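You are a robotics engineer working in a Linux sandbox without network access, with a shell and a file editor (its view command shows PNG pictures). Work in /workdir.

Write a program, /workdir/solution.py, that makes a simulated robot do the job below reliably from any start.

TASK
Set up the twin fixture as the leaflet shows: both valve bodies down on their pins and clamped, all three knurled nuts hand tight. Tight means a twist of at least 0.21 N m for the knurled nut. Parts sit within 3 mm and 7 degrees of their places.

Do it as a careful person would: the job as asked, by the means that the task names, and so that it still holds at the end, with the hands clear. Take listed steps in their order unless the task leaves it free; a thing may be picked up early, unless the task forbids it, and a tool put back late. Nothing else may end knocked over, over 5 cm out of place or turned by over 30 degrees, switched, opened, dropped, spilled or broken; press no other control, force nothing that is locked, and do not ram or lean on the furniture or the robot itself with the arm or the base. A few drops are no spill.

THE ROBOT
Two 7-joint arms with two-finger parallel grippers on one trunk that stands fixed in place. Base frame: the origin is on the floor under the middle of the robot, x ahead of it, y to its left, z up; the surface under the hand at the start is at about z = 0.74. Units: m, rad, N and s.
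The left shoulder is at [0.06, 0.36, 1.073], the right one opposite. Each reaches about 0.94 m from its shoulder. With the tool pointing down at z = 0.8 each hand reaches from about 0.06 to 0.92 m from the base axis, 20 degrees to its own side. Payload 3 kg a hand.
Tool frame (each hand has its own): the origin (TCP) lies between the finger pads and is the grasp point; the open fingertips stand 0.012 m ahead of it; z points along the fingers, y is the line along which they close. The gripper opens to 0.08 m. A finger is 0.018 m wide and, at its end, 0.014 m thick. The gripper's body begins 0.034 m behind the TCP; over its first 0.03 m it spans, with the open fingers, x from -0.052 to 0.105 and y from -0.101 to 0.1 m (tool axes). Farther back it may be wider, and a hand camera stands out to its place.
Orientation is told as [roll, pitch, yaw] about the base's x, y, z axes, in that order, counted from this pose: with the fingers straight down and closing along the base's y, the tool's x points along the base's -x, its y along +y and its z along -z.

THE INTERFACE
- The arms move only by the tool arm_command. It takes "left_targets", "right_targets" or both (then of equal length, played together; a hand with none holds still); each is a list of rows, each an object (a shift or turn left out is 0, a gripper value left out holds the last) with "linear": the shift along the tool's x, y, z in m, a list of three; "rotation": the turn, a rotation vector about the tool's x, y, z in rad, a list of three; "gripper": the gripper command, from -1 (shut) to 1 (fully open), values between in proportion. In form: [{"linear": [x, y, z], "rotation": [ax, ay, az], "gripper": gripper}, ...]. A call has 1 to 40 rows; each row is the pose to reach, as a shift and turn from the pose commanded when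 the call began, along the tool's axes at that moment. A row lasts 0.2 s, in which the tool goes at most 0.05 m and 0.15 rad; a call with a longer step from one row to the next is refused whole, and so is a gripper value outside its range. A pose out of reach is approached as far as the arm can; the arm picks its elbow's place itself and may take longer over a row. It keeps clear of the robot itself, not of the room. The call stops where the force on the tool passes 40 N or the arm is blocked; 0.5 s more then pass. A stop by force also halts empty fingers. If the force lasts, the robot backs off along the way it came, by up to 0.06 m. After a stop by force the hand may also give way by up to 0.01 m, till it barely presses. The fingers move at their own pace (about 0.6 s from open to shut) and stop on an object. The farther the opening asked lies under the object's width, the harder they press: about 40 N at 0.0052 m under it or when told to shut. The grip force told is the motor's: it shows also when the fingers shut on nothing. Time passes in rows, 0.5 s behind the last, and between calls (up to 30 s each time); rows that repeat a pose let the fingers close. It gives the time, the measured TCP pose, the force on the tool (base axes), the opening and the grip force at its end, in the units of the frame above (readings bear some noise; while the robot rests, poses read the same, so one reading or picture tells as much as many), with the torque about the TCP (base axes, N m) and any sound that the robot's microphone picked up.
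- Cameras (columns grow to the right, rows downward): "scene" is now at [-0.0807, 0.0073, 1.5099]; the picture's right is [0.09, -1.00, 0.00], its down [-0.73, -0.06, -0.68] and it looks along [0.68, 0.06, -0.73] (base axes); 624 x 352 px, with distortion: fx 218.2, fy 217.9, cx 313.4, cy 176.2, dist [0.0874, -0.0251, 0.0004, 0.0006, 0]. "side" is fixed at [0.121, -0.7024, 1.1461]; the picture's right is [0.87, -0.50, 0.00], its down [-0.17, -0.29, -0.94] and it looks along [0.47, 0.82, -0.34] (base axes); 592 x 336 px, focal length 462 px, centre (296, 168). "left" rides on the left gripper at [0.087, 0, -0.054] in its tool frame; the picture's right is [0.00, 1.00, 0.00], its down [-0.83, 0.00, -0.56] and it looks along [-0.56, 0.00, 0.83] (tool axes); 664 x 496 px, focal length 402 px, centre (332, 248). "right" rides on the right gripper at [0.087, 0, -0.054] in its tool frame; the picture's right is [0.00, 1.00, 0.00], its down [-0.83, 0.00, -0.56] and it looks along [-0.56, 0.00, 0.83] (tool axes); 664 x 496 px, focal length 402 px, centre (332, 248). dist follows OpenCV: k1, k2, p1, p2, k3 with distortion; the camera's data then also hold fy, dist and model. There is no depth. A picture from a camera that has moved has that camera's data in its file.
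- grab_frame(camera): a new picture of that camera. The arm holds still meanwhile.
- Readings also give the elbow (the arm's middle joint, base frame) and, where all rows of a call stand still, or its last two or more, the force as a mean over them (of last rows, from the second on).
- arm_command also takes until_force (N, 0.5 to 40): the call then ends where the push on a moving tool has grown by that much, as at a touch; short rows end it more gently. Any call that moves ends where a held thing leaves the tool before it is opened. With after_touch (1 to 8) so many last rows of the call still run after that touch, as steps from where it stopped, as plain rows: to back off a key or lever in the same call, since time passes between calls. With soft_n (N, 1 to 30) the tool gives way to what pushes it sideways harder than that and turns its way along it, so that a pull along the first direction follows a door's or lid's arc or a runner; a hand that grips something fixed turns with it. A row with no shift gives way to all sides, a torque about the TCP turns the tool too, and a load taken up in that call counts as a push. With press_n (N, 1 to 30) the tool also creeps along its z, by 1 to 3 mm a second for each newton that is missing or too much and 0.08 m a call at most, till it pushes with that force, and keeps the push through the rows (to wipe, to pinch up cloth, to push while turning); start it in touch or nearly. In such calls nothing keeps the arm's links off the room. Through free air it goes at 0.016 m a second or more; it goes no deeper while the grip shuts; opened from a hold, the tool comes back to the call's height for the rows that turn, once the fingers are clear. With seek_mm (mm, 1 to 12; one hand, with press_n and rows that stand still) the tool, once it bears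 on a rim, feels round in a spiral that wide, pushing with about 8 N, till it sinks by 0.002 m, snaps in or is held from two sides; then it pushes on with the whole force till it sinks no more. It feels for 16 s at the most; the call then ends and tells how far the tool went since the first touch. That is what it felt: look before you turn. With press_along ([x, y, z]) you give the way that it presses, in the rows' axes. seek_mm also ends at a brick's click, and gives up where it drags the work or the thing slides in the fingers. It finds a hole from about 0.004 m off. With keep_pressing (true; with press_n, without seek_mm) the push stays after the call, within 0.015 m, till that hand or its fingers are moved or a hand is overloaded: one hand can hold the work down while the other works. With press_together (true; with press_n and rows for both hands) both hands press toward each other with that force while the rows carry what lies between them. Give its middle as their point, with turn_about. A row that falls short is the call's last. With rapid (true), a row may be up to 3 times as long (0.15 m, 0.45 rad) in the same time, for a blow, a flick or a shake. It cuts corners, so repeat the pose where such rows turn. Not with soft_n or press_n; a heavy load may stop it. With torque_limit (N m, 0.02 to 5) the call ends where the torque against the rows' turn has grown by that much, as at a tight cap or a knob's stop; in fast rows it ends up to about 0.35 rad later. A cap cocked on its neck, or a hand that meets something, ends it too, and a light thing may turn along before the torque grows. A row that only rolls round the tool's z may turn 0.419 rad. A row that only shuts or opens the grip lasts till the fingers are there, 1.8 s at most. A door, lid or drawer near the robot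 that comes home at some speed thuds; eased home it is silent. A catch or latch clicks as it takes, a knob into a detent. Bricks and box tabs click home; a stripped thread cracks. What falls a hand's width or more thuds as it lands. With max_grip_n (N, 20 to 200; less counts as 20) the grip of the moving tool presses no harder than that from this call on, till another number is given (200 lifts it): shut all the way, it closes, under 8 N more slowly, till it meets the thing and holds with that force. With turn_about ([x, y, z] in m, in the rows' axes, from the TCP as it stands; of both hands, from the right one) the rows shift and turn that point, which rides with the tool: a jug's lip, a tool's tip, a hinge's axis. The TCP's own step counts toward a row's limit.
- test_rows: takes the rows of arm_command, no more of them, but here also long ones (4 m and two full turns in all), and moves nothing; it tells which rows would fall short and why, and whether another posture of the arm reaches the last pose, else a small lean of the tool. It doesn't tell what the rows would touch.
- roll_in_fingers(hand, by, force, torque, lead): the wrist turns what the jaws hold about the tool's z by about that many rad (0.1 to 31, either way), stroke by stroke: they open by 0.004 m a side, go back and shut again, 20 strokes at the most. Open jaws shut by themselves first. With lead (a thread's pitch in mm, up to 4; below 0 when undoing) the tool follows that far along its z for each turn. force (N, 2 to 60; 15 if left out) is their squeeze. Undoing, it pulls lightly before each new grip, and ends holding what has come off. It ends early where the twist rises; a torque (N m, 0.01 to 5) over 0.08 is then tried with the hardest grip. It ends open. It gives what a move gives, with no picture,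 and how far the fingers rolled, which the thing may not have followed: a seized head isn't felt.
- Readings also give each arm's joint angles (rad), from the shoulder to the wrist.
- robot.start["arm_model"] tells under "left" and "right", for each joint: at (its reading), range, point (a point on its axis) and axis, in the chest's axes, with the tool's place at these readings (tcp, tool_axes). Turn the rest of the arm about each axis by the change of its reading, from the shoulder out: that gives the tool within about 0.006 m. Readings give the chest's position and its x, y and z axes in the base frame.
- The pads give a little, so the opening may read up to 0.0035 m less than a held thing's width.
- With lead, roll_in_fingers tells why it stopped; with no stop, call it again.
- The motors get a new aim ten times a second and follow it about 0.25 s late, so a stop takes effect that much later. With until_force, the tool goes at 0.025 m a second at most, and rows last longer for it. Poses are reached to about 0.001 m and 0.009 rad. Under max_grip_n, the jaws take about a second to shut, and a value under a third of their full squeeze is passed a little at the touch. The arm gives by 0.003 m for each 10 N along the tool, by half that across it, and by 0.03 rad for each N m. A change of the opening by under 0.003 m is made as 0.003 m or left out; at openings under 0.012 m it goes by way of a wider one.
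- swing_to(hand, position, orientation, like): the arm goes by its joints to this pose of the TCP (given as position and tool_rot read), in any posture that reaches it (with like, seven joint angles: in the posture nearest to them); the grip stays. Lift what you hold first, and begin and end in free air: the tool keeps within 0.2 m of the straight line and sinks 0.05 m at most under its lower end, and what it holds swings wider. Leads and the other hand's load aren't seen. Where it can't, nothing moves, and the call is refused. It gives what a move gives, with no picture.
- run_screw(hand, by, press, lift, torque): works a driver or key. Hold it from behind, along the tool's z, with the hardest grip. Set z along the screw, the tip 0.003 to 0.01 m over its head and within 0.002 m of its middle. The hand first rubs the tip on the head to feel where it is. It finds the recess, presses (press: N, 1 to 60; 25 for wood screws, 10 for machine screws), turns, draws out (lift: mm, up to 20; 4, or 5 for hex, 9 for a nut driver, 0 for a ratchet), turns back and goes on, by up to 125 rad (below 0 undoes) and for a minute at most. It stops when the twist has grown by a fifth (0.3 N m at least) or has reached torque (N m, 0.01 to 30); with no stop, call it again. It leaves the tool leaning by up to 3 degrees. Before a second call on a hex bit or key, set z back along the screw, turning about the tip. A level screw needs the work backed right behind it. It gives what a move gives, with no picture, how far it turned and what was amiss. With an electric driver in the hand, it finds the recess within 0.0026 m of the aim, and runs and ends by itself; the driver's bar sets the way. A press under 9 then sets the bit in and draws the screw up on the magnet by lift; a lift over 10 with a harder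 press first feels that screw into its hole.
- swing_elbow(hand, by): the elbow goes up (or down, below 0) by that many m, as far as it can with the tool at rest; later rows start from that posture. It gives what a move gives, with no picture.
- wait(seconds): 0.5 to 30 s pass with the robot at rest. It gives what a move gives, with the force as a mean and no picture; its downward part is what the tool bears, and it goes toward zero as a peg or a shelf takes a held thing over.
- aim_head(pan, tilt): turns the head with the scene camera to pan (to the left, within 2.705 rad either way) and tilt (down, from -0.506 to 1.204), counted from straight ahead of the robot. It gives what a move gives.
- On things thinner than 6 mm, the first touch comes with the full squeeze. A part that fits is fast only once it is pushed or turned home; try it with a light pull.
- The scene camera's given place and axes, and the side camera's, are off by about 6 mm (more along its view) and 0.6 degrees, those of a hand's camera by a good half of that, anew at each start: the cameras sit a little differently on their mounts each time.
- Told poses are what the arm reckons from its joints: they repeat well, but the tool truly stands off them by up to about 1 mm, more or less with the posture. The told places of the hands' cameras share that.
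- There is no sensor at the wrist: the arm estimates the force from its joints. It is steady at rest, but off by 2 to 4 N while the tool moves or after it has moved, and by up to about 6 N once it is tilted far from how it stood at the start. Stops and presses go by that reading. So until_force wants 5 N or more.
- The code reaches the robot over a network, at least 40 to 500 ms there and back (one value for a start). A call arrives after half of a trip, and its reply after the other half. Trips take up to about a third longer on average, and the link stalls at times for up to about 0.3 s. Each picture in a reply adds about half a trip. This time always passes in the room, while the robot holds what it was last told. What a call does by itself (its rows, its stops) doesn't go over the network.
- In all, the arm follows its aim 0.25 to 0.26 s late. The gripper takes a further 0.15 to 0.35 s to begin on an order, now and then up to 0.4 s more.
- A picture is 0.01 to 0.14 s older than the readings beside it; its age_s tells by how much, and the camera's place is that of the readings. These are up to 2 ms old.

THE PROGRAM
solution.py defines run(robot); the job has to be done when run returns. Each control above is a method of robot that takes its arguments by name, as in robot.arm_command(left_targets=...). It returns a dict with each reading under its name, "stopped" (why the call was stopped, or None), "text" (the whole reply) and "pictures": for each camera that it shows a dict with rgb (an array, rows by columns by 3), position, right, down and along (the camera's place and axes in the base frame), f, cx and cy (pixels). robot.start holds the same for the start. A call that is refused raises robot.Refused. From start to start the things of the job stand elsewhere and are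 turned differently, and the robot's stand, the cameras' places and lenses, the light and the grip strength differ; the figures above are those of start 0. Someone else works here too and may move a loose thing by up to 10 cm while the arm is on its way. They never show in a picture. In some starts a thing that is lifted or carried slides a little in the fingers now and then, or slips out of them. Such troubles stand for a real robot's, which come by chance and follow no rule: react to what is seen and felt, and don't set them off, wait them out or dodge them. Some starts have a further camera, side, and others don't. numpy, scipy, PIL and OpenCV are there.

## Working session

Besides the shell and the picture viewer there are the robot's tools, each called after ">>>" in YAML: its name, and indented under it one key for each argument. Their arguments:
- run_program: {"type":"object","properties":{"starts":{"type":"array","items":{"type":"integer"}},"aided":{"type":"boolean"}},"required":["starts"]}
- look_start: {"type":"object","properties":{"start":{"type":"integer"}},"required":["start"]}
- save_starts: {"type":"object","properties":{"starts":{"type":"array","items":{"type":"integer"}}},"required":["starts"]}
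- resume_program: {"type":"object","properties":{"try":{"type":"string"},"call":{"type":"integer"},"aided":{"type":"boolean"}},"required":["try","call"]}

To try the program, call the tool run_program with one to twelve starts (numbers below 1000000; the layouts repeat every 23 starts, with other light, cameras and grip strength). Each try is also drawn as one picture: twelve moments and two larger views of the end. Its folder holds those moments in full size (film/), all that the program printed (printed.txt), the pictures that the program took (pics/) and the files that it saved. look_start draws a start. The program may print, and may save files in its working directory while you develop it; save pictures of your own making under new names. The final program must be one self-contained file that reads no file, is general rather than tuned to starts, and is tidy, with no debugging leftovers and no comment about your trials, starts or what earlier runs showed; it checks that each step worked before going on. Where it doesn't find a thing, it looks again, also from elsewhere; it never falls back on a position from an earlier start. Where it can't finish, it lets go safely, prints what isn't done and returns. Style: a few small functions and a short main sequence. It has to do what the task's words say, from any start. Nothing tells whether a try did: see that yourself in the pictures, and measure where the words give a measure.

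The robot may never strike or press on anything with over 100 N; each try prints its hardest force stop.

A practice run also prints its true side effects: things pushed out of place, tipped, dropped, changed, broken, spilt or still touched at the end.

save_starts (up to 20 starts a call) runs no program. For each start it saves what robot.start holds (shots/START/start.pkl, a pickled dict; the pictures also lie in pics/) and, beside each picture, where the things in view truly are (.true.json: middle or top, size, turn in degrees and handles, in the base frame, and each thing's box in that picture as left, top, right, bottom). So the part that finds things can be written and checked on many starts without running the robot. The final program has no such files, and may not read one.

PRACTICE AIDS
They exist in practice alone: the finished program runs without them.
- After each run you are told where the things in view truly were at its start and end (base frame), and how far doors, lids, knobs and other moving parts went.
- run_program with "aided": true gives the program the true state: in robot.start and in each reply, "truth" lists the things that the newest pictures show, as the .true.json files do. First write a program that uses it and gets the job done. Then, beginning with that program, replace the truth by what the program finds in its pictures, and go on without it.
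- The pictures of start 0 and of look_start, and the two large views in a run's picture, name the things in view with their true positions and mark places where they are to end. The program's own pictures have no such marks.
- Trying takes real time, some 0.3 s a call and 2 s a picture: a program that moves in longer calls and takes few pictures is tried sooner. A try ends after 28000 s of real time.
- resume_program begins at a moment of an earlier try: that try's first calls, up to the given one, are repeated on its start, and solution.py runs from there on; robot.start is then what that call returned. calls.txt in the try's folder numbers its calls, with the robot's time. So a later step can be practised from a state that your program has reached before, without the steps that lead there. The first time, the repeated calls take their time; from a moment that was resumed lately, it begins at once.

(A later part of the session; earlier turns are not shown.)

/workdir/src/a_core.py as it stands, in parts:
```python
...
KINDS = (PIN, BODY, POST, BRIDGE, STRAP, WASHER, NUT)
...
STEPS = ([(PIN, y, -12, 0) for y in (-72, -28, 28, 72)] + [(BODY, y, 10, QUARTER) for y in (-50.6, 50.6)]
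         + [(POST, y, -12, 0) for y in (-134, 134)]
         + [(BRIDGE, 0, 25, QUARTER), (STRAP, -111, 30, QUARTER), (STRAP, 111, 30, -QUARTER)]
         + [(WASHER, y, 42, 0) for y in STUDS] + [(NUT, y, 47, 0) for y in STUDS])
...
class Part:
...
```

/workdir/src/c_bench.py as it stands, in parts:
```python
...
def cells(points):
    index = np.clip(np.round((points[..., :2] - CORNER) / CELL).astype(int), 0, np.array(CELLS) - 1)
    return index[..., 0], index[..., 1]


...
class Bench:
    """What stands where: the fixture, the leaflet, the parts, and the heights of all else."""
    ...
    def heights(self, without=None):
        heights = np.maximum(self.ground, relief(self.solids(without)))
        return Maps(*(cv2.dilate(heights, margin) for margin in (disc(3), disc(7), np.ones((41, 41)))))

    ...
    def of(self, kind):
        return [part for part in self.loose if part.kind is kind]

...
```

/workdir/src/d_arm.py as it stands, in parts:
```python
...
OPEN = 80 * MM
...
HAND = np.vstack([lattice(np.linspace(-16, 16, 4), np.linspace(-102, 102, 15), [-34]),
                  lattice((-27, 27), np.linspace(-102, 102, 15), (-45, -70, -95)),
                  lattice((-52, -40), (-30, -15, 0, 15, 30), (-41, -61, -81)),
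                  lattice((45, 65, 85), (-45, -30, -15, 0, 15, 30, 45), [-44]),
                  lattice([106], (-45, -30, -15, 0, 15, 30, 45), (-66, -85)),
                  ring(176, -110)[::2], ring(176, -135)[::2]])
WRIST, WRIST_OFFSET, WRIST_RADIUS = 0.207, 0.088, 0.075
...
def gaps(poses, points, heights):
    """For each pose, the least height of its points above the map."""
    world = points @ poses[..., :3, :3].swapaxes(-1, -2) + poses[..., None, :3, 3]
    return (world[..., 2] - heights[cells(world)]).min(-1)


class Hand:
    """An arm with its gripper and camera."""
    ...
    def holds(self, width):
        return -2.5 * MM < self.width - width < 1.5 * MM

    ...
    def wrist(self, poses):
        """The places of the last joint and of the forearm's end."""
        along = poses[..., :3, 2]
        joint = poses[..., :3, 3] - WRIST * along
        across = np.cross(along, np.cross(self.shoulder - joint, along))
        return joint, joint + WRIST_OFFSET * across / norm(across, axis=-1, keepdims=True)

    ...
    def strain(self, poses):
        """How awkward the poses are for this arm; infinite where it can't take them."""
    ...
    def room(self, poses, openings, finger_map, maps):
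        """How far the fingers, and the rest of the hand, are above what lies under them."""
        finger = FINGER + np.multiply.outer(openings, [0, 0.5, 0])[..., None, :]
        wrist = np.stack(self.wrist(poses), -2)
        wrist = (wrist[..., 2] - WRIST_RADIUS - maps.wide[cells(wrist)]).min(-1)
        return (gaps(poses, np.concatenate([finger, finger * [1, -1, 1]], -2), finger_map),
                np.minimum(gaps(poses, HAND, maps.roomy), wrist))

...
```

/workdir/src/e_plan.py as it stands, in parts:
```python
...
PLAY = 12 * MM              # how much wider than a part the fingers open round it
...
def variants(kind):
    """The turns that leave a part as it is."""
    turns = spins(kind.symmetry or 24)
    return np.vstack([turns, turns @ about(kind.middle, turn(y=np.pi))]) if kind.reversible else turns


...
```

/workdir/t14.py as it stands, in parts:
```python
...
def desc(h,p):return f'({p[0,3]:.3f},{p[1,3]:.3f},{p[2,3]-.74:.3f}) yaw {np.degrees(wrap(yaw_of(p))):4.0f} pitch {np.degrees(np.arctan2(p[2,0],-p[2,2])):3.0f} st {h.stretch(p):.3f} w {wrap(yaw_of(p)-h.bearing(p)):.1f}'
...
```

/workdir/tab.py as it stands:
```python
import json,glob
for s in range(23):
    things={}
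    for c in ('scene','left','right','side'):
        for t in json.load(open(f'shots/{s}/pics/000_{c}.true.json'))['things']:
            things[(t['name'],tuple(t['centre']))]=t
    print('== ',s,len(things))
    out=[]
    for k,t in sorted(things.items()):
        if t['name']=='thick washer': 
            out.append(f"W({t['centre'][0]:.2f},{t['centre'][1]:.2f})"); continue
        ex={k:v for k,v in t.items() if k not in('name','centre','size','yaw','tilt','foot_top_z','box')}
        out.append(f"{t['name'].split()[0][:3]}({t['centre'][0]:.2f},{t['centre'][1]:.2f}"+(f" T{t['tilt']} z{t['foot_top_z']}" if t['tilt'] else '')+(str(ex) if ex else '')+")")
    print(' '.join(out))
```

```bash
cd /workdir; ls runs; ls runs/010_start0 runs/010_start2; cat runs/010_start0/printed.txt; cat runs/010_start2/printed.txt; python3 tab.py
```

```text
002_start1
004_start0
005_start0
006_start0
007_start12
007_start14
007_start16
007_start17
007_start2
007_start3
007_start4
007_start6
008_start0
009_start0
010_start0
010_start2
runs/010_start0:
calls.txt
film
film.png
pics
printed.txt
solution.py
state_0035.b64
state_0048.b64
state_0057.b64
state_0069.b64
state_0081.b64
state_0086.b64
state_0092.b64
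state_0104.b64
state_0117.b64
state_0130.b64
state_0143.b64
state_0155.b64
state_0167.b64
state_0180.b64
state_0192.b64
texts.txt

runs/010_start2:
calls.txt
film
film.png
pics
printed.txt
solution.py
state_0035.b64
state_0048.b64
state_0061.b64
state_0073.b64
state_0084.b64
state_0099.b64
texts.txt
#35 t54 survey [640.8  99.6 760.9   0.    0.   -0. ] [array([ 3. ,  4.6, -1.1,  0.1,  0.4,  0.2]), array([-1.2,  1.4, -2.1,  0.2,  0.2, -0.1])] [ 1.4  0.5 -0.   0.   0.  -0. ] leaflet 20 [('loca', 4), ('valv', 2), ('heel', 2), ('brid', 1), ('stra', 2), ('wash', 3), ('knur', 3)]
#37 t73 locating pin right c0.5 w8 (0.436,-0.024,0.038) y90 p-0 st0.426 w0.1 -> (0.641,0.028,0.046) y75 p-0 st0.615 w-0.1
#39 t77    located [-0.2  1.3  0. ] 0.0deg sc 0.93 loose 17  true [(array([-0.8,  0.7, -0.9]), 67.0, 0)]
#44 t85    in hand [ 0.5  0.6 -1.8] [ 0.  -0.4 -0. ] sc 0.68 w 6.7  true [(array([-1.4,  0.2, -0.3]), 46.0, 0)]
#45 t89    feel False [ 0.9  0.2 -0.3] F [-1.5, -0.5, 4.3]
#48 t92    seated True [ 0.2 -0.3 -0.1] 0.68  true [(array([-0.8,  0.4, -0.9]), 46.0, 0)]
#50 t97 locating pin left c0.5 w8 (0.491,0.128,0.038) y-75 p-0 st0.411 w-0.0 -> (0.641,0.072,0.046) y-75 p-0 st0.566 w-0.1
#52 t100    located [-0.5  0.1  0. ] 0.0deg sc 0.92 loose 16  true [(array([-0.7,  0.6, -0.9]), 22.0, 0)]
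locating pin: the grip missed
#57 t108    search -> False [(array([450.5, 425.6, 757.9]), np.float64(0.93), 1), (array([574.6, 574.4, 757.9]), np.float64(0.84), 1), (array([490.7, 128.4, 757.9]), 0.92, 1)]
#58 t108 locating pin left c0.5 w8 (0.450,0.426,0.038) y-29 p-0 st0.320 w0.1 -> (0.641,0.072,0.046) y-75 p-0 st0.566 w-0.1
#60 t110    located [-0.2  0.7  0. ] 0.0deg sc 0.90 loose 16  true [(array([-1.3, -0.3, -0.9]), -53.0, 0)]
#65 t120    in hand [ 0.   0.3 -0.1] [-0.  -0.3  0. ] sc 0.70 w 7.0  true [(array([-0.5, -0.3, -1. ]), -104.0, 0)]
#66 t124    feel True [-0.2  0.2  0.2] F [-0.7, 0.4, 2.3]
#69 t127    seated True [ 0.2 -0.4 -0. ] 0.73  true [(array([-0.8,  0.4, -0.9]), -104.0, 0)]
#70 t127 locating pin left c0.6 w8 (0.575,0.574,0.038) y-28 p-0 st0.478 w-0.1 -> (0.641,0.128,0.046) y-75 p-0 st0.544 w-0.1
#72 t131    located [ 0.3 -0.4  0. ] 0.0deg sc 0.93 loose 15  true [(array([-1. ,  0. , -0.9]), -28.0, 0)]
#77 t141    in hand [-0.  -0.2 -2.3] [-0. -0.  0.] sc 0.92 w 6.2  true [(array([-0.9,  0.7, -0.3]), -78.0, 0)]
#78 t145    feel True [-0.3 -0.1  0.2] F [-0.7, 0.0, 1.5]
#81 t148    seated True [ 0.3  0.2 -0. ] 0.9  true [(array([-0.8,  0.4, -0.9]), -82.0, 0)]
#82 t148 locating pin left c0.5 w8 (0.491,0.128,0.038) y-91 p-0 st0.411 w-0.3 -> (0.641,0.172,0.046) y-60 p-0 st0.529 w0.1
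locating pin: it is not where it was seen
#86 t154    search -> False [(array([443.7, 162.4, 749.8]), 0.81, 0)]
#87 t154 locating pin STOPOVER left c14.3 w18 (0.437,0.167,0.017) y-37 p-30 st0.303 w0.6 -> (0.617,-0.057,0.046) y-120 p60 st0.675 w-0.7
#89 t161    located [ 0.3 -0.   0. ] 0.1deg sc 0.82 loose 14  true [(array([-1. ,  0.6, -0.8]), 53.0, 90)]
locating pin: the arm fell short
#92 t166    search -> False [(array([444. , 162.4, 749.8]), 0.82, 0)]
#94 t173 locating pin STOPOVER right c15.1 w18 (0.437,0.168,0.016) y143 p40 st0.597 w0.8 -> (0.619,-0.057,0.047) y75 p-50 st0.490 w0.0
#96 t179    located [-0.1  0.5  0. ] 0.1deg sc 0.76 loose 14  true [(array([-0.9,  0.1, -0.8]), 53.0, 90)]
#101 t191    in hand [0.4 0.3 0. ] [ 0.  -0.5 -0. ] sc 0.75 w 16.3  true [(array([-1.5,  0.4, -0.4]), 21.0, 179)]
#102 t194    feel True [ 0.6  0.4 -0.5] F [0.5, 0.0, 0.5]
#106 t202 locating pin left c0.6 w8 (0.621,-0.050,0.058) y-60 p-0 st0.611 w0.4 -> (0.641,0.172,0.046) y-60 p-0 st0.529 w0.1
#108 t206    located [-0.  -0.6  0. ] 0.0deg sc 0.93 loose 14  true [(array([-0.8,  0.9, -0.9]), 21.0, 180)]
#113 t215    in hand [-0.1  0.3 -0.1] [-0.  -0.2  0. ] sc 0.79 w 7.0  true [(array([-0.9,  0.2, -1. ]), 18.0, 180)]
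#114 t220    feel True [-0.3  0.3  0.2] F [-0.6, -0.3, 1.9]
#117 t222    seated True [ 0.   0.  -0.1] 0.86  true [(array([-0.8,  0.4, -0.9]), 18.0, 180)]
#119 t226 valve body right c0.6 w50 (0.493,0.203,0.019) y110 p-0 st0.631 w0.2 -> (0.641,0.049,0.049) y90 p-0 st0.627 w0.2
#121 t232    located [ 0.2 -0.1  0. ] 0.0deg sc 1.00 loose 13  true [(array([-1.4,  0.5, -0.9]), 110.0, 0)]
#126 t242    in hand [ 0.2 -0.4  0.4] [-0.1  0.  -0.1] sc 0.97 w 49.9  true [(array([-0.8,  0.7, -0.7]), 90.0, 0)]
#127 t246    feel False [ 0.6  1.4 -0.7] F [-1.5, -1.5, 2.8]
#130 t250    seated True [-0.2  0.8 -0.1] 0.96  true [(array([-0.8,  1. , -0.9]), 90.0, 0)]
#132 t254 valve body left c0.6 w50 (0.523,0.422,0.019) y-24 p-0 st0.394 w0.2 -> (0.641,0.150,0.049) y-90 p-0 st0.535 w-0.4
#134 t257    located [-0.  0.  0.] 0.0deg sc 1.00 loose 12  true [(array([-0.8, -0.2, -0.9]), 156.0, 0)]
#139 t268    in hand [-0.  -0.1 -0.3] [-0.2  0.   0.1] sc 0.81 w 49.9  true [(array([-0.7, -0.5, -0.2]), 90.0, 0)]
#140 t272    feel False [-0.3  0.4 -0.4] F [-0.1, -0.5, 4.8]
#143 t275    seated True [ 0.2 -0.1 -0.3] 0.73  true [(array([-0.8, -0.2, -0.9]), 90.0, 0)]
#144 t275 heel post left c0.4 w16 (0.704,0.263,0.040) y-1 p-0 st0.570 w0.9 -> (0.641,-0.034,0.048) y-75 p-0 st0.619 w0.1
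#146 t279    located [-0.1  0.2  0. ] 0.0deg sc 0.94 loose 11  true [(array([-0.4,  0.4, -1.4]), 153.0, 0)]
#151 t290    in hand [ 0.1 -0.2 -0. ] [-0.1 -0.4 -0. ] sc 0.80 w 14.9  true [(array([-1.2,  0.8, -0.6]), 80.0, 0)]
#152 t293    feel False [-0.5  0.6 -0.1] F [-1.2, -2.9, 5.9]
#155 t296    seated True [-0.1  0.5 -0. ] 0.8  true [(array([-0.8,  0.4, -1.4]), 79.0, 0)]
#156 t296 heel post left c0.4 w16 (0.550,0.279,0.040) y-56 p-0 st0.418 w-0.0 -> (0.641,0.234,0.048) y-75 p-0 st0.512 w-0.3
#158 t300    located [-0.3 -0.   0. ] 0.0deg sc 0.98 loose 10  true [(array([-0.7,  0.7, -1.4]), 95.0, 0)]
#163 t307    in hand [-0.3  0.6 -0.2] [ 0.4 -1.  -0. ] sc 0.86 w 14.9  true [(array([-0.4, -0.7, -1.3]), 73.0, 1)]
#164 t311    feel True [-0.4  0.7  0.5] F [0.1, -1.1, 2.0]
#167 t314    seated True [-0.1  0.3  0. ] 0.9  true [(array([-0.8,  0.4, -1.4]), 73.0, 0)]
#169 t318 bridge clamp right c1.7 w26 (0.833,-0.234,0.019) y98 p-0 st0.703 w0.8 -> (0.641,0.100,0.064) y90 p-0 st0.656 w0.1
#171 t322    located [-5.1  4.8  0. ] 1.6deg sc 0.99 loose 9  true [(array([-0.9,  0.9, -1.4]), -83.0, 0)]
#176 t332    in hand [ 0.3  0.2 -0.1] [0.  0.5 0.2] sc 0.77 w 25.9  true [(array([-1.5, -0. , -1.1]), -90.0, 0)]
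#177 t338    feel False [ 0.7  0.9 -0.5] F [-0.9, -1.4, 2.8]
#180 t341    seated True [-0.2  0.3 -0.2] 0.87  true [(array([-0.8,  0.4, -1.4]), -90.0, 0)]
#181 t341 strap clamp right c2.6 w70 (0.499,-0.102,0.014) y162 p-0 st0.436 w1.5 -> (0.641,-0.011,0.064) y-0 p-0 st0.593 w-1.3
#183 t344    located [-0.6  0.8  0. ] 0.8deg sc 0.96 loose 8  true [(array([-0.7,  0.1, -0.9]), -109.0, 0)]
#188 t356    in hand [ 0.9 -0.2 -1.5] [ 0.1  0.5 -0. ] sc 0.89 w 69.4  true [(array([-2.4,  0.5, -0.2]), 90.0, 0)]
#189 t362    feel True [ 0.8  0.8 -0.7] F [0.2, -0.6, -0.6]
#192 t365    seated True [-0.3  0.7 -0.4] 0.79  true [(array([-0.8,  1.4, -0.9]), 90.0, 0)]
Not done (none is in sight and within reach): 10 of 17 parts are seated, 0 nuts are tight.
#193 t373 end
#35 t65 survey [589.3 -50.6 759.8   0.    0.   -0. ] [array([ 2.5,  0.4, -4.6, -0. ,  0.2,  0.1]), array([ 0.3,  0.9,  6.8, -0.1, -0.2,  0. ])] [ 0.1 -1.2 -0.1  0.   0.   0.1] leaflet 20 [('loca', 4), ('valv', 2), ('heel', 2), ('brid', 1), ('stra', 2), ('wash', 3), ('knur', 3)]
#37 t83 locating pin right c0.5 w8 (0.496,0.005,0.037) y90 p-0 st0.489 w0.1 -> (0.589,-0.123,0.045) y75 p-0 st0.499 w0.1
#39 t88    located [-0.1  0.8  0. ] 0.0deg sc 0.91 loose 17  true [(array([-0.1,  0.6,  0.2]), -99.0, 0)]
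#44 t99    in hand [ 0.4  0.5 -1.1] [ 0.2 -0.  -0. ] sc 0.60 w 7.0  true [(array([ 0.3, -0.3,  0.6]), -113.0, 1)]
#45 t104    feel False [ 0.4 -0.5 -0.8] F [3.2, -1.3, 4.6]
#48 t108    seated True [ 0.2 -0.3 -0.1] 0.57  true [(array([0.8, 0.6, 0.2]), -113.0, 0)]
#50 t113 locating pin left c0.5 w8 (0.772,0.209,0.037) y-60 p-0 st0.646 w-0.0 -> (0.589,-0.079,0.045) y-75 p-0 st0.605 w0.2
#52 t117    located [-0.2  0.7  0. ] 0.0deg sc 0.85 loose 16  true [(array([0.3, 1.2, 0.2]), 153.0, 0)]
#57 t128    in hand [-0.   0.6 -0.1] [-0.1 -0.2  0. ] sc 0.58 w 7.0  true [(array([0.2, 0.1, 0.4]), 138.0, 0)]
#58 t133    feel False [0.5 0.4 0.2] F [-1.8, 1.4, 6.6]
#61 t136    seated True [ 0.1 -0.4  0. ] 0.57  true [(array([0.7, 0.6, 0.2]), 138.0, 0)]
#62 t136 locating pin left c0.6 w8 (0.747,0.284,0.037) y-58 p-0 st0.610 w-0.1 -> (0.589,-0.023,0.045) y-75 p-0 st0.571 w0.1
#64 t142    located [ 0.3 -0.5  0. ] 0.0deg sc 0.93 loose 15  true [(array([0.6, 1. , 0.2]), -75.0, 0)]
#69 t153    in hand [-0.5  0.4 -0.1] [ 0.  -0.3  0. ] sc 0.74 w 7.0  true [(array([0.5, 0.5, 0.4]), -91.0, 0)]
#70 t157    feel True [ 0.7  0.5 -0.1] F [-1.5, 0.8, 0.3]
#73 t160    seated True [ 0.2 -0.1 -0. ] 0.78  true [(array([0.7, 0.6, 0.2]), -91.0, 0)]
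#74 t160 locating pin STOPOVER left c15.6 w18 (0.496,0.076,0.016) y-1 p-25 st0.398 w1.4 -> (0.540,-0.106,0.044) y-135 p65 st0.633 w-0.8
#76 t168    located [0.5 0.3 0. ] 1.1deg sc 0.72 loose 14  true [(array([-0. ,  1.1,  0.2]), -90.0, 90)]
#81 t183    in hand [-0.5 -0.1 -0.1] [-0.   0.4 -0. ] sc 0.66 w 16.8  true [(array([0.9, 0.2, 0.3]), 123.0, 1)]
#82 t186    feel False [ 0.5 -0.1 -0.1] F [-1.7, 1.5, 6.5]
#85 t190 locating pin left c0.7 w8 (0.545,-0.101,0.057) y-90 p-0 st0.585 w-0.0 -> (0.589,0.021,0.045) y-75 p-0 st0.547 w0.0
#87 t194    located [-0.  -0.9  0. ] 0.0deg sc 0.91 loose 14  true [(array([0.8, 0.5, 0.2]), 123.0, 0)]
#91 t203    STOP [509.8  21.8 815.3] 0.0 stopped in row 6 (left hand): the held thing left the tool; the commanded pose is now the measured one
locating pin: stopped in row 6 (left hand): the held thing left the tool; the commanded pose is now the measured one
#99 t218    seated False [0. 0. 0.] 0.0 
#99 t218    seated False [0. 0. 0.] 0.0 
#99 t218    seated False [0. 0. 0.] 0.0 
#99 t218    search -> False [(array([467.6,   2.2, 748.8]), 0.79, 0)]
Not done (none is in sight and within reach): 3 of 17 parts are seated, 0 nuts are tight.
#100 t230 end
==  0 16
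bri(0.83,-0.23) hee(0.55,0.28) hee(0.70,0.26) knu(0.48,-0.24) knu(0.54,0.09) loc(0.43,-0.02) loc(0.45,0.43) loc(0.49,0.13) loc(0.57,0.57) str(0.50,-0.10) str(0.90,-0.16) W(0.69,-0.20) W(0.71,-0.26) W(0.73,-0.31) val(0.49,0.20) val(0.52,0.42)
==  1 16
bri(0.83,-0.30) hee(0.63,0.23) hee(0.84,-0.10) knu(0.55,-0.04) knu(0.59,-0.10) loc(0.50,0.02) loc(0.65,0.31) loc(0.72,0.47) loc(0.83,0.36) str(0.55,0.05) str(0.63,-0.39) W(0.74,-0.28) W(0.75,-0.34) W(0.75,-0.40) val(0.56,0.23) val(0.56,0.37)
==  2 16
bri(0.49,-0.27) hee(0.47,0.38) hee(0.54,0.42) knu(0.42,-0.12) knu(0.51,-0.43) loc(0.50,0.01) loc(0.50,0.08 T90 z[0.738, 0.759]) loc(0.75,0.28) loc(0.77,0.21) str(0.42,-0.56) str(0.62,-0.51) W(0.65,-0.30) W(0.66,-0.35) W(0.67,-0.41) val(0.43,-0.03) val(0.43,0.14)
==  3 16
bri(0.51,-0.14) hee(0.45,0.23) hee(0.54,0.62) knu(0.44,-0.27) knu(0.73,-0.27) loc(0.43,0.29) loc(0.43,0.40) loc(0.51,0.28 T90 z[0.736, 0.761]) loc(0.77,0.50) str(0.43,0.00) str(0.54,-0.04) W(0.72,-0.17) W(0.75,-0.12) W(0.78,-0.07) val(0.43,0.15) val(0.45,0.66)
==  4 16
bri(0.45,-0.42) hee(0.49,0.08) hee(0.52,0.46) knu(0.55,-0.33) knu(0.67,-0.17) loc(0.53,0.28) loc(0.72,0.11 T90 z[0.736, 0.761]) loc(0.74,0.14) loc(0.76,0.04) str(0.60,-0.26) str(0.80,-0.42) W(0.78,-0.32) W(0.79,-0.26) W(0.81,-0.20) val(0.46,0.42) val(0.51,0.21)
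==  5 16
bri(0.53,0.04) hee(0.47,0.26) hee(0.48,0.08) knu(0.52,-0.10) knu(0.82,-0.39) loc(0.44,0.30) loc(0.49,0.03) loc(0.57,0.40) loc(0.85,0.40) str(0.54,-0.30) str(0.55,-0.43) W(0.78,-0.20) W(0.81,-0.25) W(0.83,-0.30) val(0.49,0.52) val(0.76,0.53)
==  6 16
bri(0.52,-0.14) hee(0.45,0.44) hee(0.54,0.36 T90 z[0.737, 0.759]) knu(0.56,-0.26) knu(0.66,-0.24) loc(0.44,0.11) loc(0.55,-0.02 T90 z[0.736, 0.761]) loc(0.74,0.33) loc(0.79,0.21) str(0.46,-0.07) str(0.50,-0.35) W(0.74,-0.41) W(0.76,-0.35) W(0.78,-0.29) val(0.49,0.25) val(0.75,0.03)
==  7 16
bri(0.60,-0.37) hee(0.78,0.18) hee(0.78,0.50) knu(0.51,-0.01) knu(0.55,-0.22) loc(0.52,0.51) loc(0.54,0.16 T90 z[0.736, 0.761]) loc(0.56,0.44) loc(0.77,0.30) str(0.55,-0.09) str(0.68,-0.19) W(0.76,0.01) W(0.76,-0.04) W(0.76,-0.10) val(0.49,0.34) val(0.57,0.64)
==  8 16
bri(0.53,-0.16) hee(0.71,-0.00) hee(0.73,0.13) knu(0.49,0.12) knu(0.55,-0.28) loc(0.41,0.07) loc(0.46,-0.06) loc(0.59,0.52) loc(0.72,0.22) str(0.43,-0.28) str(0.54,-0.42) W(0.63,-0.28) W(0.66,-0.24) W(0.70,-0.19) val(0.46,0.25) val(0.51,0.41)
==  9 16
bri(0.85,-0.41) hee(0.48,0.25) hee(0.52,0.16) knu(0.57,-0.27) knu(0.78,0.07) loc(0.60,0.20) loc(0.77,0.48) loc(0.82,0.30) loc(0.85,0.38) str(0.52,-0.37) str(0.56,0.09) W(0.76,-0.17) W(0.79,-0.22) W(0.82,-0.28) val(0.54,0.46) val(0.79,0.20)
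==  10 16
bri(0.44,-0.39) hee(0.36,0.02) hee(0.38,0.49) knu(0.39,-0.10) knu(0.66,-0.01) loc(0.45,0.14 T90 z[0.738, 0.759]) loc(0.51,0.49) loc(0.60,0.50) loc(0.71,0.31) str(0.50,-0.27) str(0.68,-0.42) W(0.61,-0.34) W(0.63,-0.29) W(0.65,-0.23) val(0.40,0.19) val(0.41,0.32)
==  11 16
bri(0.50,0.13) hee(0.80,0.44) hee(0.80,0.22) knu(0.60,-0.32) knu(0.75,-0.24) loc(0.55,0.44) loc(0.64,0.34 T90 z[0.738, 0.759]) loc(0.71,0.30) loc(0.79,0.01) str(0.53,-0.08) str(0.59,-0.17) W(0.82,-0.27) W(0.83,-0.21) W(0.84,-0.15) val(0.57,0.20) val(0.79,0.14)
==  12 16
bri(0.35,-0.09) hee(0.65,0.01) hee(0.68,0.33) knu(0.42,-0.03) knu(0.43,0.03) loc(0.47,0.17) loc(0.65,0.17) loc(0.72,0.34) loc(0.76,0.47) str(0.36,-0.22) str(0.49,-0.20) W(0.64,-0.34) W(0.65,-0.28) W(0.66,-0.22) val(0.36,0.22) val(0.36,0.40)
==  13 16
bri(0.70,-0.14) hee(0.46,0.18) hee(0.56,0.23) knu(0.72,-0.23) knu(0.85,-0.39) loc(0.43,0.21) loc(0.66,0.21 T90 z[0.738, 0.759]) loc(0.69,0.08) loc(0.71,0.25) str(0.43,-0.02) str(0.48,-0.21) W(0.63,-0.32) W(0.64,-0.38) W(0.65,-0.43) val(0.45,0.08) val(0.48,0.34)
==  14 16
bri(0.61,-0.08) hee(0.77,0.53) hee(0.89,0.58) knu(0.54,-0.07) knu(0.75,-0.23) loc(0.50,0.39) loc(0.76,0.17) loc(0.76,0.34) loc(0.77,0.59) str(0.48,0.11) str(0.81,-0.19) W(0.67,-0.19) W(0.67,-0.13) W(0.67,-0.07) val(0.45,0.54) val(0.52,0.26)
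==  15 16
bri(0.67,-0.48) hee(0.45,0.53) hee(0.54,0.23) knu(0.50,-0.17) knu(0.74,-0.30) loc(0.41,0.14) loc(0.41,0.09) loc(0.68,0.50) loc(0.71,0.20) str(0.42,-0.02) str(0.48,0.07) W(0.66,-0.19) W(0.69,-0.14) W(0.72,-0.09) val(0.48,0.36) val(0.76,0.35)
==  16 16
bri(0.58,-0.11) hee(0.56,0.17) hee(0.83,0.39) knu(0.80,-0.52) knu(0.85,-0.11) loc(0.60,0.04) loc(0.64,0.11) loc(0.70,0.23) loc(0.95,0.30) str(0.61,-0.34) str(0.68,-0.30) W(0.82,-0.40) W(0.83,-0.34) W(0.84,-0.28) val(0.59,-0.02) val(0.63,0.38)
==  17 16
bri(0.57,-0.39) hee(0.59,0.07) hee(0.61,-0.06) knu(0.55,-0.10) knu(0.63,-0.35) loc(0.61,0.44) loc(0.83,0.02) loc(0.86,0.13) loc(0.88,0.37) str(0.61,-0.20) str(0.71,-0.54) W(0.75,-0.43) W(0.79,-0.38) W(0.82,-0.33) val(0.60,0.30) val(0.63,0.15)
==  18 16
bri(0.45,-0.23) hee(0.77,0.43) hee(0.86,0.24) knu(0.57,-0.21) knu(0.76,-0.12) loc(0.47,0.17) loc(0.60,0.44) loc(0.74,0.34) loc(0.76,0.10) str(0.44,-0.37) str(0.55,-0.33) W(0.65,-0.26) W(0.67,-0.32) W(0.69,-0.38) val(0.47,0.09) val(0.75,-0.03)
==  19 16
bri(0.52,0.05) hee(0.67,0.59) hee(0.82,0.35) knu(0.58,0.04) knu(0.63,-0.17) loc(0.47,0.42) loc(0.59,0.45) loc(0.63,0.49) loc(0.78,0.05) str(0.53,-0.26) str(0.78,-0.08) W(0.79,-0.18) W(0.80,-0.24) W(0.81,-0.30) val(0.53,0.15) val(0.58,0.25)
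==  20 16
bri(0.75,-0.03) hee(0.46,0.28) hee(0.53,0.12) knu(0.50,-0.39) knu(0.63,-0.30) loc(0.59,0.34) loc(0.63,0.44) loc(0.75,0.19) loc(0.76,0.06) str(0.49,-0.31) str(0.52,-0.04) W(0.79,-0.36) W(0.80,-0.30) W(0.82,-0.24) val(0.46,0.03) val(0.47,0.21)
==  21 16
bri(0.79,-0.53) hee(0.57,0.41) hee(0.70,0.17) knu(0.59,-0.18) knu(0.76,-0.27) loc(0.58,-0.08) loc(0.61,0.14) loc(0.83,-0.11) loc(0.87,0.09) str(0.61,-0.25) str(0.64,-0.38) W(0.84,-0.24) W(0.84,-0.30) W(0.85,-0.36) val(0.58,0.01) val(0.62,0.32)
==  22 16
bri(0.41,-0.29) hee(0.47,0.00) hee(0.53,0.10) knu(0.59,-0.21) knu(0.71,-0.09) loc(0.48,0.37) loc(0.51,0.22) loc(0.53,0.17) loc(0.82,0.26) str(0.53,-0.44) str(0.70,-0.46) W(0.66,-0.37) W(0.66,-0.31) W(0.66,-0.25) val(0.47,0.08) val(0.47,0.29)
```

View /workdir/runs/010_start0/film.png

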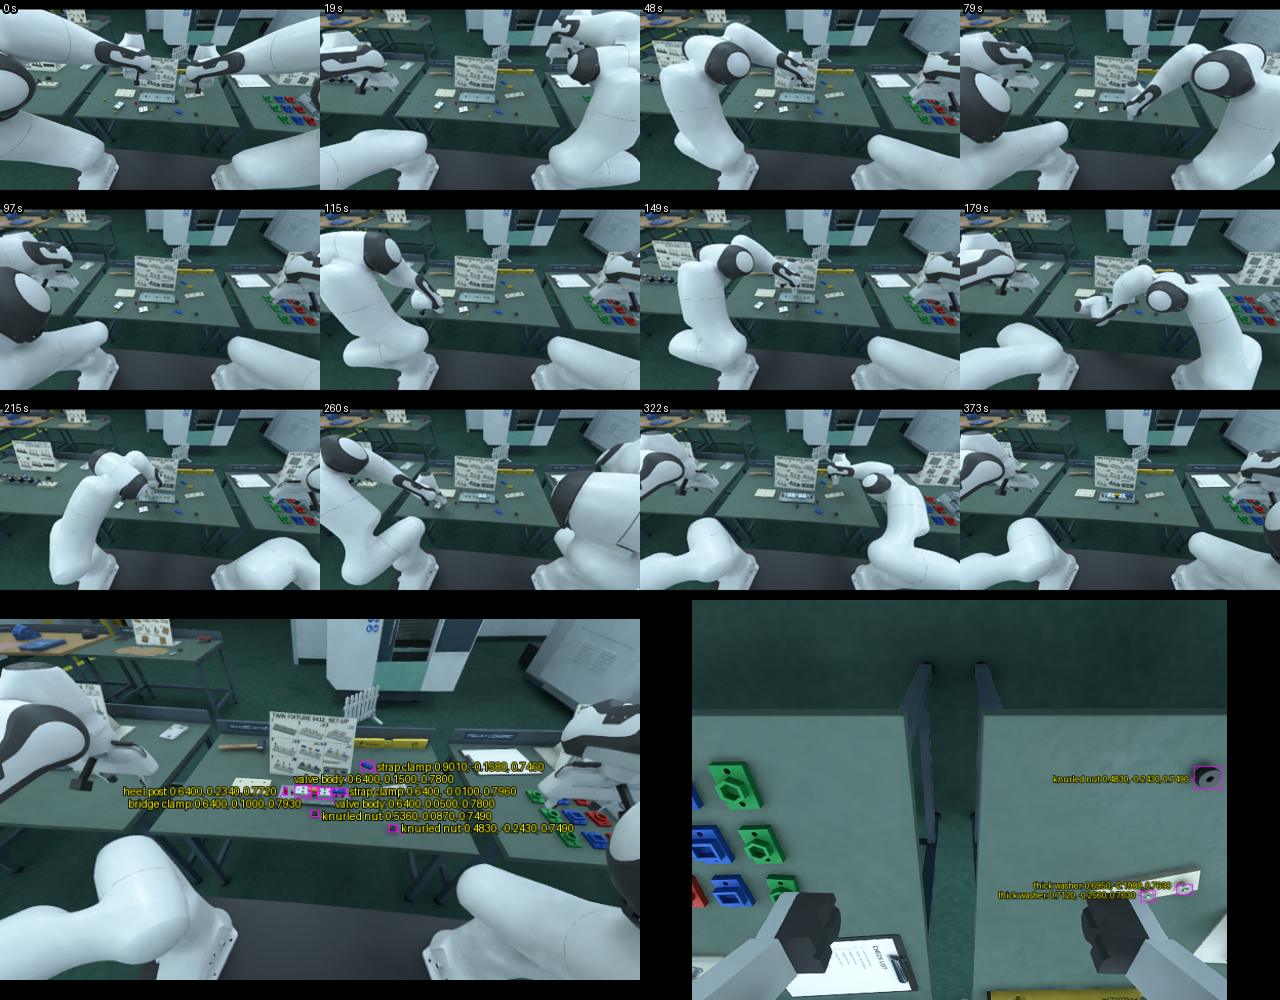

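```bash
cd /workdir; awk '/^#5[0-7] /,/^#58 /' runs/010_start0/texts.txt | cut -c1-420 | head -70; echo ......; awk '/^#89 /,/^#93 /' runs/010_start0/texts.txt | cut -c1-420; ls runs/010_start0/pics | head -50
```

```text
#50 test_rows {'left_targets': 7}
every row is in reach
#51 arm_command {'left_targets': 13}
clock: 100.0
left_position: [0.4909, 0.1281, 0.8376]
left_tool_rot: [0.0, 0.002, -1.311]
left_force: [-0.4, 0.7, 0.2]
left_wrist_torque: [-0.03, 0.03, -0.05]
left_width: 0.0377
left_finger_force: 0.0
left_joint angles: [0.07, 0.29, 0.393, 2.428, -0.251, 0.459, -0.637]
left_elbow: [0.2209, 0.317, 1.354]
right_position: [0.3487, -0.5789, 1.0819]
right_tool_rot: [-0.002, 0.0, -0.004]
right_force: [0.1, -0.1, -2.1]
right_wrist_torque: [0.09, 0.06, -0.02]
right_width: 0.0799
right_finger_force: 0.1
right_joint angles: [-0.351, -0.613, -0.271, 2.608, -0.171, 1.134, -0.497]
right_elbow: [-0.0571, -0.3412, 1.3769]
left joints allow a turn about the tool's z of: [3.491, -3.665]
chest position: [-0.0, 0.0, 1.073]
chest axes: [[1.0, -0.0002, 0.0001], [0.0002, 1.0, -0.0001], [-0.0001, 0.0001, 1.0]]
head pan, tilt: [0.087, 0.822]
#52 grab_frame {'camera': 'left'}
taken
#53 arm_command {'left_targets': 2}
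clock: 102.0
left_position: [0.4901, 0.1288, 0.8183]
left_tool_rot: [0.0, 0.0, -1.328]
left_force: [-1.0, 0.3, -0.1]
left_wrist_torque: [-0.06, 0.05, -0.05]
left_width: 0.0197
left_finger_force: 0.1
left_joint angles: [0.058, 0.346, 0.391, 2.421, -0.325, 0.417, -0.602]
left_elbow: [0.237, 0.3182, 1.3439]
right_position: [0.3488, -0.5786, 1.0819]
right_tool_rot: [-0.002, 0.0, -0.002]
right_force: [0.2, -0.5, -1.0]
right_wrist_torque: [0.11, 0.07, -0.03]
right_width: 0.0799
right_finger_force: 0.1
right_joint angles: [-0.351, -0.613, -0.271, 2.608, -0.171, 1.134, -0.497]
right_elbow: [-0.0571, -0.3412, 1.3769]
left joints allow a turn about the tool's z of: [3.491, -3.665]
chest position: [-0.0001, 0.0, 1.073]
chest axes: [[1.0, 0.0, 0.0001], [0.0, 1.0, 0.0], [-0.0001, 0.0, 1.0]]
head pan, tilt: [0.087, 0.822]
#54 arm_command {'left_targets': 9, 'until_force': 8}
clock: 104.3
left_position: [0.4903, 0.1285, 0.7779]
left_tool_rot: [0.0, 0.0, -1.326]
left_force: [-1.9, 0.4, 0.4]
left_wrist_torque: [-0.04, -0.28, 0.13]
left_width: 0.0197
left_finger_force: 0.0
left_joint angles: [0.122, 0.457, 0.307, 2.391, -0.414, 0.339, -0.534]
left_elbow: [0.2651, 0.31, 1.3221]
right_position: [0.3488, -0.5786, 1.0819]
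right_tool_rot: [-0.002, 0.0, -0.002]
right_force: [0.2, -0.4, -1.0]
right_wrist_torque: [0.11, 0.07, -0.02]
right_width: 0.0799
right_finger_force: 0.0
right_joint angles: [-0.351, -0.613, -0.271, 2.608, -0.171, 1.134, -0.497]
right_elbow: [-0.0571, -0.3412, 1.3769]
left joints allow a turn about the tool's z of: [3.665, -3.665]
chest position: [-0.0, 0.0, 1.073]
chest axes: [[1.0, 0.0, 0.0001], [0.0, 1.0, 0.0], [-0.0001, 0.0, 1.0]]
head pan, tilt: [0.087, 0.822]
......
#89 grab_frame {'camera': 'left'}
taken
#90 arm_command {'left_targets': 2}
clock: 163.2
left_position: [0.4371, 0.1677, 0.8115]
left_tool_rot: [-0.002, -0.517, -0.651]
left_force: [-1.7, 0.0, 1.4]
left_wrist_torque: [0.42, 0.34, -0.01]
left_width: 0.0295
left_finger_force: 0.0
left_joint angles: [-0.026, 0.405, 0.433, 2.845, 0.017, -0.569, -0.335]
left_elbow: [0.2537, 0.3299, 1.334]
left hand out of reach, approached as far as the arm can: row 1 (row 1: joint 6 at its end (1 is at the shoulder); short by 0.015 m and 0.0 rad)
right_position: [0.349, -0.5786, 1.0817]
right_tool_rot: [-0.002, 0.0, -0.002]
right_force: [0.5, -2.2, 0.2]
right_wrist_torque: [0.17, 0.05, -0.08]
right_width: 0.0799
right_finger_force: 0.0
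right_joint angles: [-0.349, -0.613, -0.271, 2.608, -0.171, 1.134, -0.497]
right_elbow: [-0.0571, -0.3412, 1.3769]
left joints allow a turn about the tool's z of: [3.491, -2.443]
chest position: [-0.0, 0.0, 1.073]
chest axes: [[1.0, 0.0, 0.0], [0.0, 1.0, 0.0], [0.0, 0.0, 1.0]]
head pan, tilt: [0.087, 0.822]
#91 arm_command {'left_targets': 1, 'max_grip_n': 40}
clock: 164.4
left_position: [0.4371, 0.1677, 0.8114]
left_tool_rot: [-0.002, -0.517, -0.651]
left_force: [-1.7, 0.1, 1.5]
left_mean force: [-1.64, 0.1, 1.36]
left_wrist_torque: [0.43, 0.33, 0.0]
left_width: 0.0415
left_finger_force: 0.1
left_joint angles: [-0.026, 0.405, 0.433, 2.845, 0.017, -0.569, -0.335]
left_elbow: [0.254, 0.3309, 1.3342]
right_position: [0.3489, -0.5787, 1.0818]
right_tool_rot: [-0.002, 0.0, -0.002]
right_force: [0.5, -2.2, 0.2]
right_mean force: [0.5, -2.18, 0.24]
right_wrist_torque: [0.17, 0.04, -0.09]
right_width: 0.0799
right_finger_force: 0.1
right_joint angles: [-0.351, -0.613, -0.271, 2.608, -0.171, 1.134, -0.497]
right_elbow: [-0.0571, -0.3412, 1.3769]
left joints allow a turn about the tool's z of: [3.491, -2.443]
chest position: [-0.0, 0.0, 1.073]
chest axes: [[1.0, 0.0, 0.0], [0.0, 1.0, 0.0], [0.0, 0.0, 1.0]]
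head pan, tilt: [0.087, 0.822]
#92 arm_command {'left_targets': 4}
clock: 165.8
left_position: [0.4369, 0.1673, 0.8712]
left_tool_rot: [-0.002, -0.517, -0.651]
left_force: [-2.3, -0.6, 0.2]
left_wrist_torque: [0.33, 0.02, 0.08]
left_width: 0.0415
left_finger_force: 0.1
left_joint angles: [-0.23, 0.133, 0.588, 2.902, -0.227, -0.374, -0.084]
left_elbow: [0.1769, 0.3409, 1.3771]
right_position: [0.3489, -0.5787, 1.0817]
right_tool_rot: [-0.002, 0.0, -0.002]
right_force: [-0.3, -1.3, 0.7]
right_wrist_torque: [0.22, 0.0, -0.02]
right_width: 0.0799
right_finger_force: 0.1
right_joint angles: [-0.349, -0.613, -0.271, 2.608, -0.171, 1.134, -0.497]
right_elbow: [-0.0571, -0.3412, 1.3769]
left joints allow a turn about the tool's z of: [3.84, -3.316]
chest position: [-0.0, 0.0, 1.073]
chest axes: [[1.0, 0.0001, 0.0], [-0.0001, 1.0, 0.0], [0.0, 0.0, 1.0]]
head pan, tilt: [0.087, 0.822]
#93 arm_command {'left_targets': 12}
000_left.json
000_left.png
000_right.json
000_right.png
000_scene.json
000_scene.png
000_side.json
000_side.png
004_left.json
004_left.png
006_left.json
006_left.png
008_left.json
008_left.png
011_left.json
011_left.png
014_right.json
014_right.png
017_right.json
017_right.png
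019_right.json
019_right.png
021_right.json
021_right.png
024_right.json
024_right.png
026_right.json
026_right.png
029_right.json
029_right.png
031_right.json
031_right.png
035_left.json
035_left.png
038_left.json
038_left.png
040_left.json
040_left.png
043_left.json
043_left.png
048_right.json
048_right.png
055_right.json
055_right.png
060_right.json
060_right.png
065_left.json
065_left.png
075_left.json
075_left.png
```

```bash
cd /workdir; cat > t16.py <<'EOF'
from t14 import *
import zlib,base64
def state(path):
    d=pickle.loads(zlib.decompress(base64.b64decode(open(path).read())));B=Bench.__new__(Bench);B.__dict__=d
    B.loose=[Part(KINDS[k],p,sc) for k,p,sc in B.loose];B.placed=[Part(KINDS[k],p,sc) for k,p,sc in B.placed];return B
def draw(B,out='tmp/o.png'):
    m=B.heights().tight;im=cv2.applyColorMap(np.clip(np.sqrt(np.clip(m-B.z,0,1))*700,0,255).astype(np.uint8),cv2.COLORMAP_JET)[::-1,::-1]
    cv2.imwrite(out,im)
if __name__=='__main__':
    B=state(sys.argv[1]);draw(B)
    print([(p.kind.name[:4],(p.middle*1e3).round(),round(p.score,2)) for p in B.loose])
    kind=STEPS[len(B.placed)][0];H=[Hand(R,'left'),Hand(R,'right')]
    for p in B.of(kind):
        maps=B.heights(without=p);tools,widths,costs=holds(kind)
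        for h in H:
            P=(p.pose@variants(kind)@tools[:,None]);W=np.broadcast_to(widths[:,None],P.shape[:2]).ravel();P=P.reshape(-1,4,4)
            ok=np.isfinite(h.strain(P));print(h.name,ok.sum())
            f,r=h.room(P[ok],np.minimum(W[ok]+PLAY,OPEN),maps.tight,maps)
            o=np.argsort(-np.minimum(f,r))[:12]
            for i in o:
                Q=P[ok][i];w=np.stack(h.wrist(Q),-2)
                print(desc(h,Q),f'w{W[ok][i]*1e3:.0f} fingers {f[i]*1e3:.1f} hand {gaps(Q,HAND,maps.roomy)*1e3:.1f} wrist',(w[:,2]-WRIST_RADIUS-maps.wide[cells(w)])*1e3)
EOF
python3 t16.py runs/010_start2/state_0099.b64; python3 t16.py runs/010_start0/state_0192.b64
```

```text
[('stra', array([ 421., -557.,  746.]), np.float64(0.98)), ('heel', array([542., 419., 764.]), np.float64(0.92)), ('stra', array([ 625., -513.,  746.]), np.float64(0.9)), ('heel', array([473., 378., 764.]), np.float64(0.89)), ('brid', array([ 486., -274.,  748.]), np.float64(0.84)), ('wash', array([ 666., -414.,  763.]), np.float64(0.83)), ('knur', array([ 888., -421.,  749.]), np.float64(0.81)), ('knur', array([ 513., -433.,  749.]), np.float64(0.72)), ('wash', array([ 658., -354.,  763.]), np.float64(0.67)), ('wash', array([ 650., -296.,  763.]), np.float64(0.49)), ('valv', array([430., -28., 750.]), 0.98), ('valv', array([435., 143., 750.]), 0.95), ('loca', array([468.,   2., 749.]), 0.79), ('knur', array([ 423., -117.,  749.]), 0.67)]
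left 64
(0.464,0.010,0.016) yaw  -68 pitch -30 st 0.404 w 0.3 w18 fingers -14.1 hand -8.1 wrist [100.58  88.8 ]
(0.465,0.009,0.016) yaw  -68 pitch -25 st 0.409 w 0.3 w18 fingers -14.2 hand 0.6 wrist [109.26  80.43]
(0.465,0.009,0.017) yaw  -68 pitch -20 st 0.417 w 0.3 w18 fingers -14.3 hand 9.2 wrist [116.45  91.96]
(0.465,0.008,0.017) yaw  -68 pitch -15 st 0.426 w 0.3 w18 fingers -14.4 hand 17.7 wrist [142.11 102.92]
(0.466,0.007,0.017) yaw  -68 pitch -10 st 0.437 w 0.3 w18 fingers -14.5 hand 28.0 wrist [126.18 112.98]
(0.466,0.007,0.017) yaw  -68 pitch  -5 st 0.450 w 0.3 w18 fingers -14.5 hand 29.9 wrist [128.63 121.88]
(0.469,-0.002,0.017) yaw  -68 pitch  -0 st 0.471 w 0.3 w18 fingers -14.6 hand 31.4 wrist [129.45 149.45]
(0.466,0.006,0.017) yaw  -68 pitch  -0 st 0.464 w 0.3 w18 fingers -14.6 hand 31.4 wrist [129.45 129.45]
(0.466,0.005,0.017) yaw  -68 pitch   5 st 0.479 w 0.3 w18 fingers -15.3 hand 29.9 wrist [128.63 155.54]
(0.469,-0.001,0.017) yaw  -68 pitch  -5 st 0.457 w 0.3 w18 fingers -15.3 hand 29.9 wrist [128.63 121.86]
(0.469,-0.002,0.017) yaw  -68 pitch   5 st 0.486 w 0.3 w18 fingers -15.3 hand 29.9 wrist [128.63 135.56]
(0.469,-0.000,0.017) yaw  -68 pitch -10 st 0.444 w 0.3 w18 fingers -16.1 hand 28.0 wrist [126.18 112.92]
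right 64
(0.459,0.022,0.015) yaw  112 pitch  50 st 0.571 w 0.4 w8 fingers 0.1 hand -5.9 wrist [ 52.79 112.57]
(0.464,0.011,0.015) yaw  112 pitch  40 st 0.541 w 0.4 w18 fingers -13.7 hand 11.2 wrist [ 79.03 130.97]
(0.464,0.010,0.016) yaw  112 pitch  35 st 0.530 w 0.4 w18 fingers -13.9 hand 14.6 wrist [ 90.48 138.27]
(0.464,0.010,0.016) yaw  112 pitch  30 st 0.520 w 0.4 w18 fingers -14.1 hand 17.8 wrist [100.58 124.04]
(0.465,0.009,0.016) yaw  112 pitch  25 st 0.510 w 0.4 w18 fingers -14.2 hand 20.7 wrist [109.26 128.3 ]
(0.465,0.009,0.017) yaw  112 pitch  20 st 0.501 w 0.4 w18 fingers -14.3 hand 23.4 wrist [116.45 131.11]
(0.465,0.008,0.017) yaw  112 pitch  15 st 0.492 w 0.4 w18 fingers -14.4 hand 25.9 wrist [142.11 132.52]
(0.466,0.007,0.017) yaw  112 pitch  10 st 0.484 w 0.4 w18 fingers -14.5 hand 28.0 wrist [126.18 132.65]
(0.466,0.007,0.017) yaw  112 pitch   5 st 0.477 w 0.4 w18 fingers -14.5 hand 29.9 wrist [128.63 131.58]
(0.466,0.006,0.017) yaw  112 pitch  -0 st 0.471 w 0.4 w18 fingers -14.6 hand 31.4 wrist [129.45 129.45]
(0.469,-0.002,0.017) yaw  112 pitch  -0 st 0.469 w 0.5 w18 fingers -14.6 hand 31.4 wrist [129.45 129.45]
(0.459,0.023,0.014) yaw  112 pitch  55 st 0.583 w 0.4 w8 fingers -0.1 hand -14.9 wrist [ 37.84 100.64]
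[('wash', array([ 731., -313.,  764.]), np.float64(0.72)), ('stra', array([ 902., -158.,  747.]), np.float64(0.59)), ('knur', array([ 483., -242.,  750.]), 0.78), ('knur', array([536.,  87., 750.]), 0.63), ('knur', array([609., -89., 750.]), 0.75), ('wash', array([ 717., -264.,  764.]), 0.48), ('wash', array([ 694., -198.,  764.]), 0.6)]
left 0
right 12
(0.898,-0.163,0.017) yaw   54 pitch -40 st 0.712 w -0.1 w26 fingers 0.7 hand -5.3 wrist [99.23 47.67]
(0.900,-0.161,0.013) yaw   54 pitch -40 st 0.714 w -0.1 w26 fingers -2.6 hand -8.6 wrist [95.93 44.41]
(0.898,-0.164,0.016) yaw   54 pitch -45 st 0.708 w -0.1 w26 fingers 0.2 hand -13.9 wrist [86.44 37.1 ]
(0.899,-0.162,0.013) yaw   54 pitch -45 st 0.710 w -0.1 w26 fingers -2.9 hand -17.0 wrist [83.32 34.04]
(0.898,-0.164,0.015) yaw   54 pitch -50 st 0.705 w -0.1 w26 fingers -0.2 hand -24.3 wrist [60.48 27.23]
(0.899,-0.162,0.012) yaw   54 pitch -50 st 0.707 w -0.1 w26 fingers -3.1 hand -27.3 wrist [57.56 24.38]
(0.897,-0.164,0.015) yaw   54 pitch -55 st 0.703 w -0.1 w26 fingers -0.5 hand -35.2 wrist [45.47 18.14]
(0.899,-0.162,0.012) yaw   54 pitch -55 st 0.705 w -0.1 w26 fingers -3.2 hand -38.0 wrist [42.75 15.52]
(0.897,-0.165,0.014) yaw   54 pitch -60 st 0.702 w -0.1 w26 fingers -0.8 hand -45.8 wrist [29.5   9.74]
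(0.899,-0.163,0.011) yaw   54 pitch -60 st 0.704 w -0.1 w26 fingers -3.3 hand -48.3 wrist [27.    7.36]
(0.897,-0.165,0.013) yaw   54 pitch -65 st 0.702 w -0.1 w26 fingers -1.0 hand -55.9 wrist [12.71  1.73]
(0.899,-0.163,0.011) yaw   54 pitch -65 st 0.704 w -0.1 w26 fingers -3.3 hand -58.2 wrist [10.44 -0.41]
```

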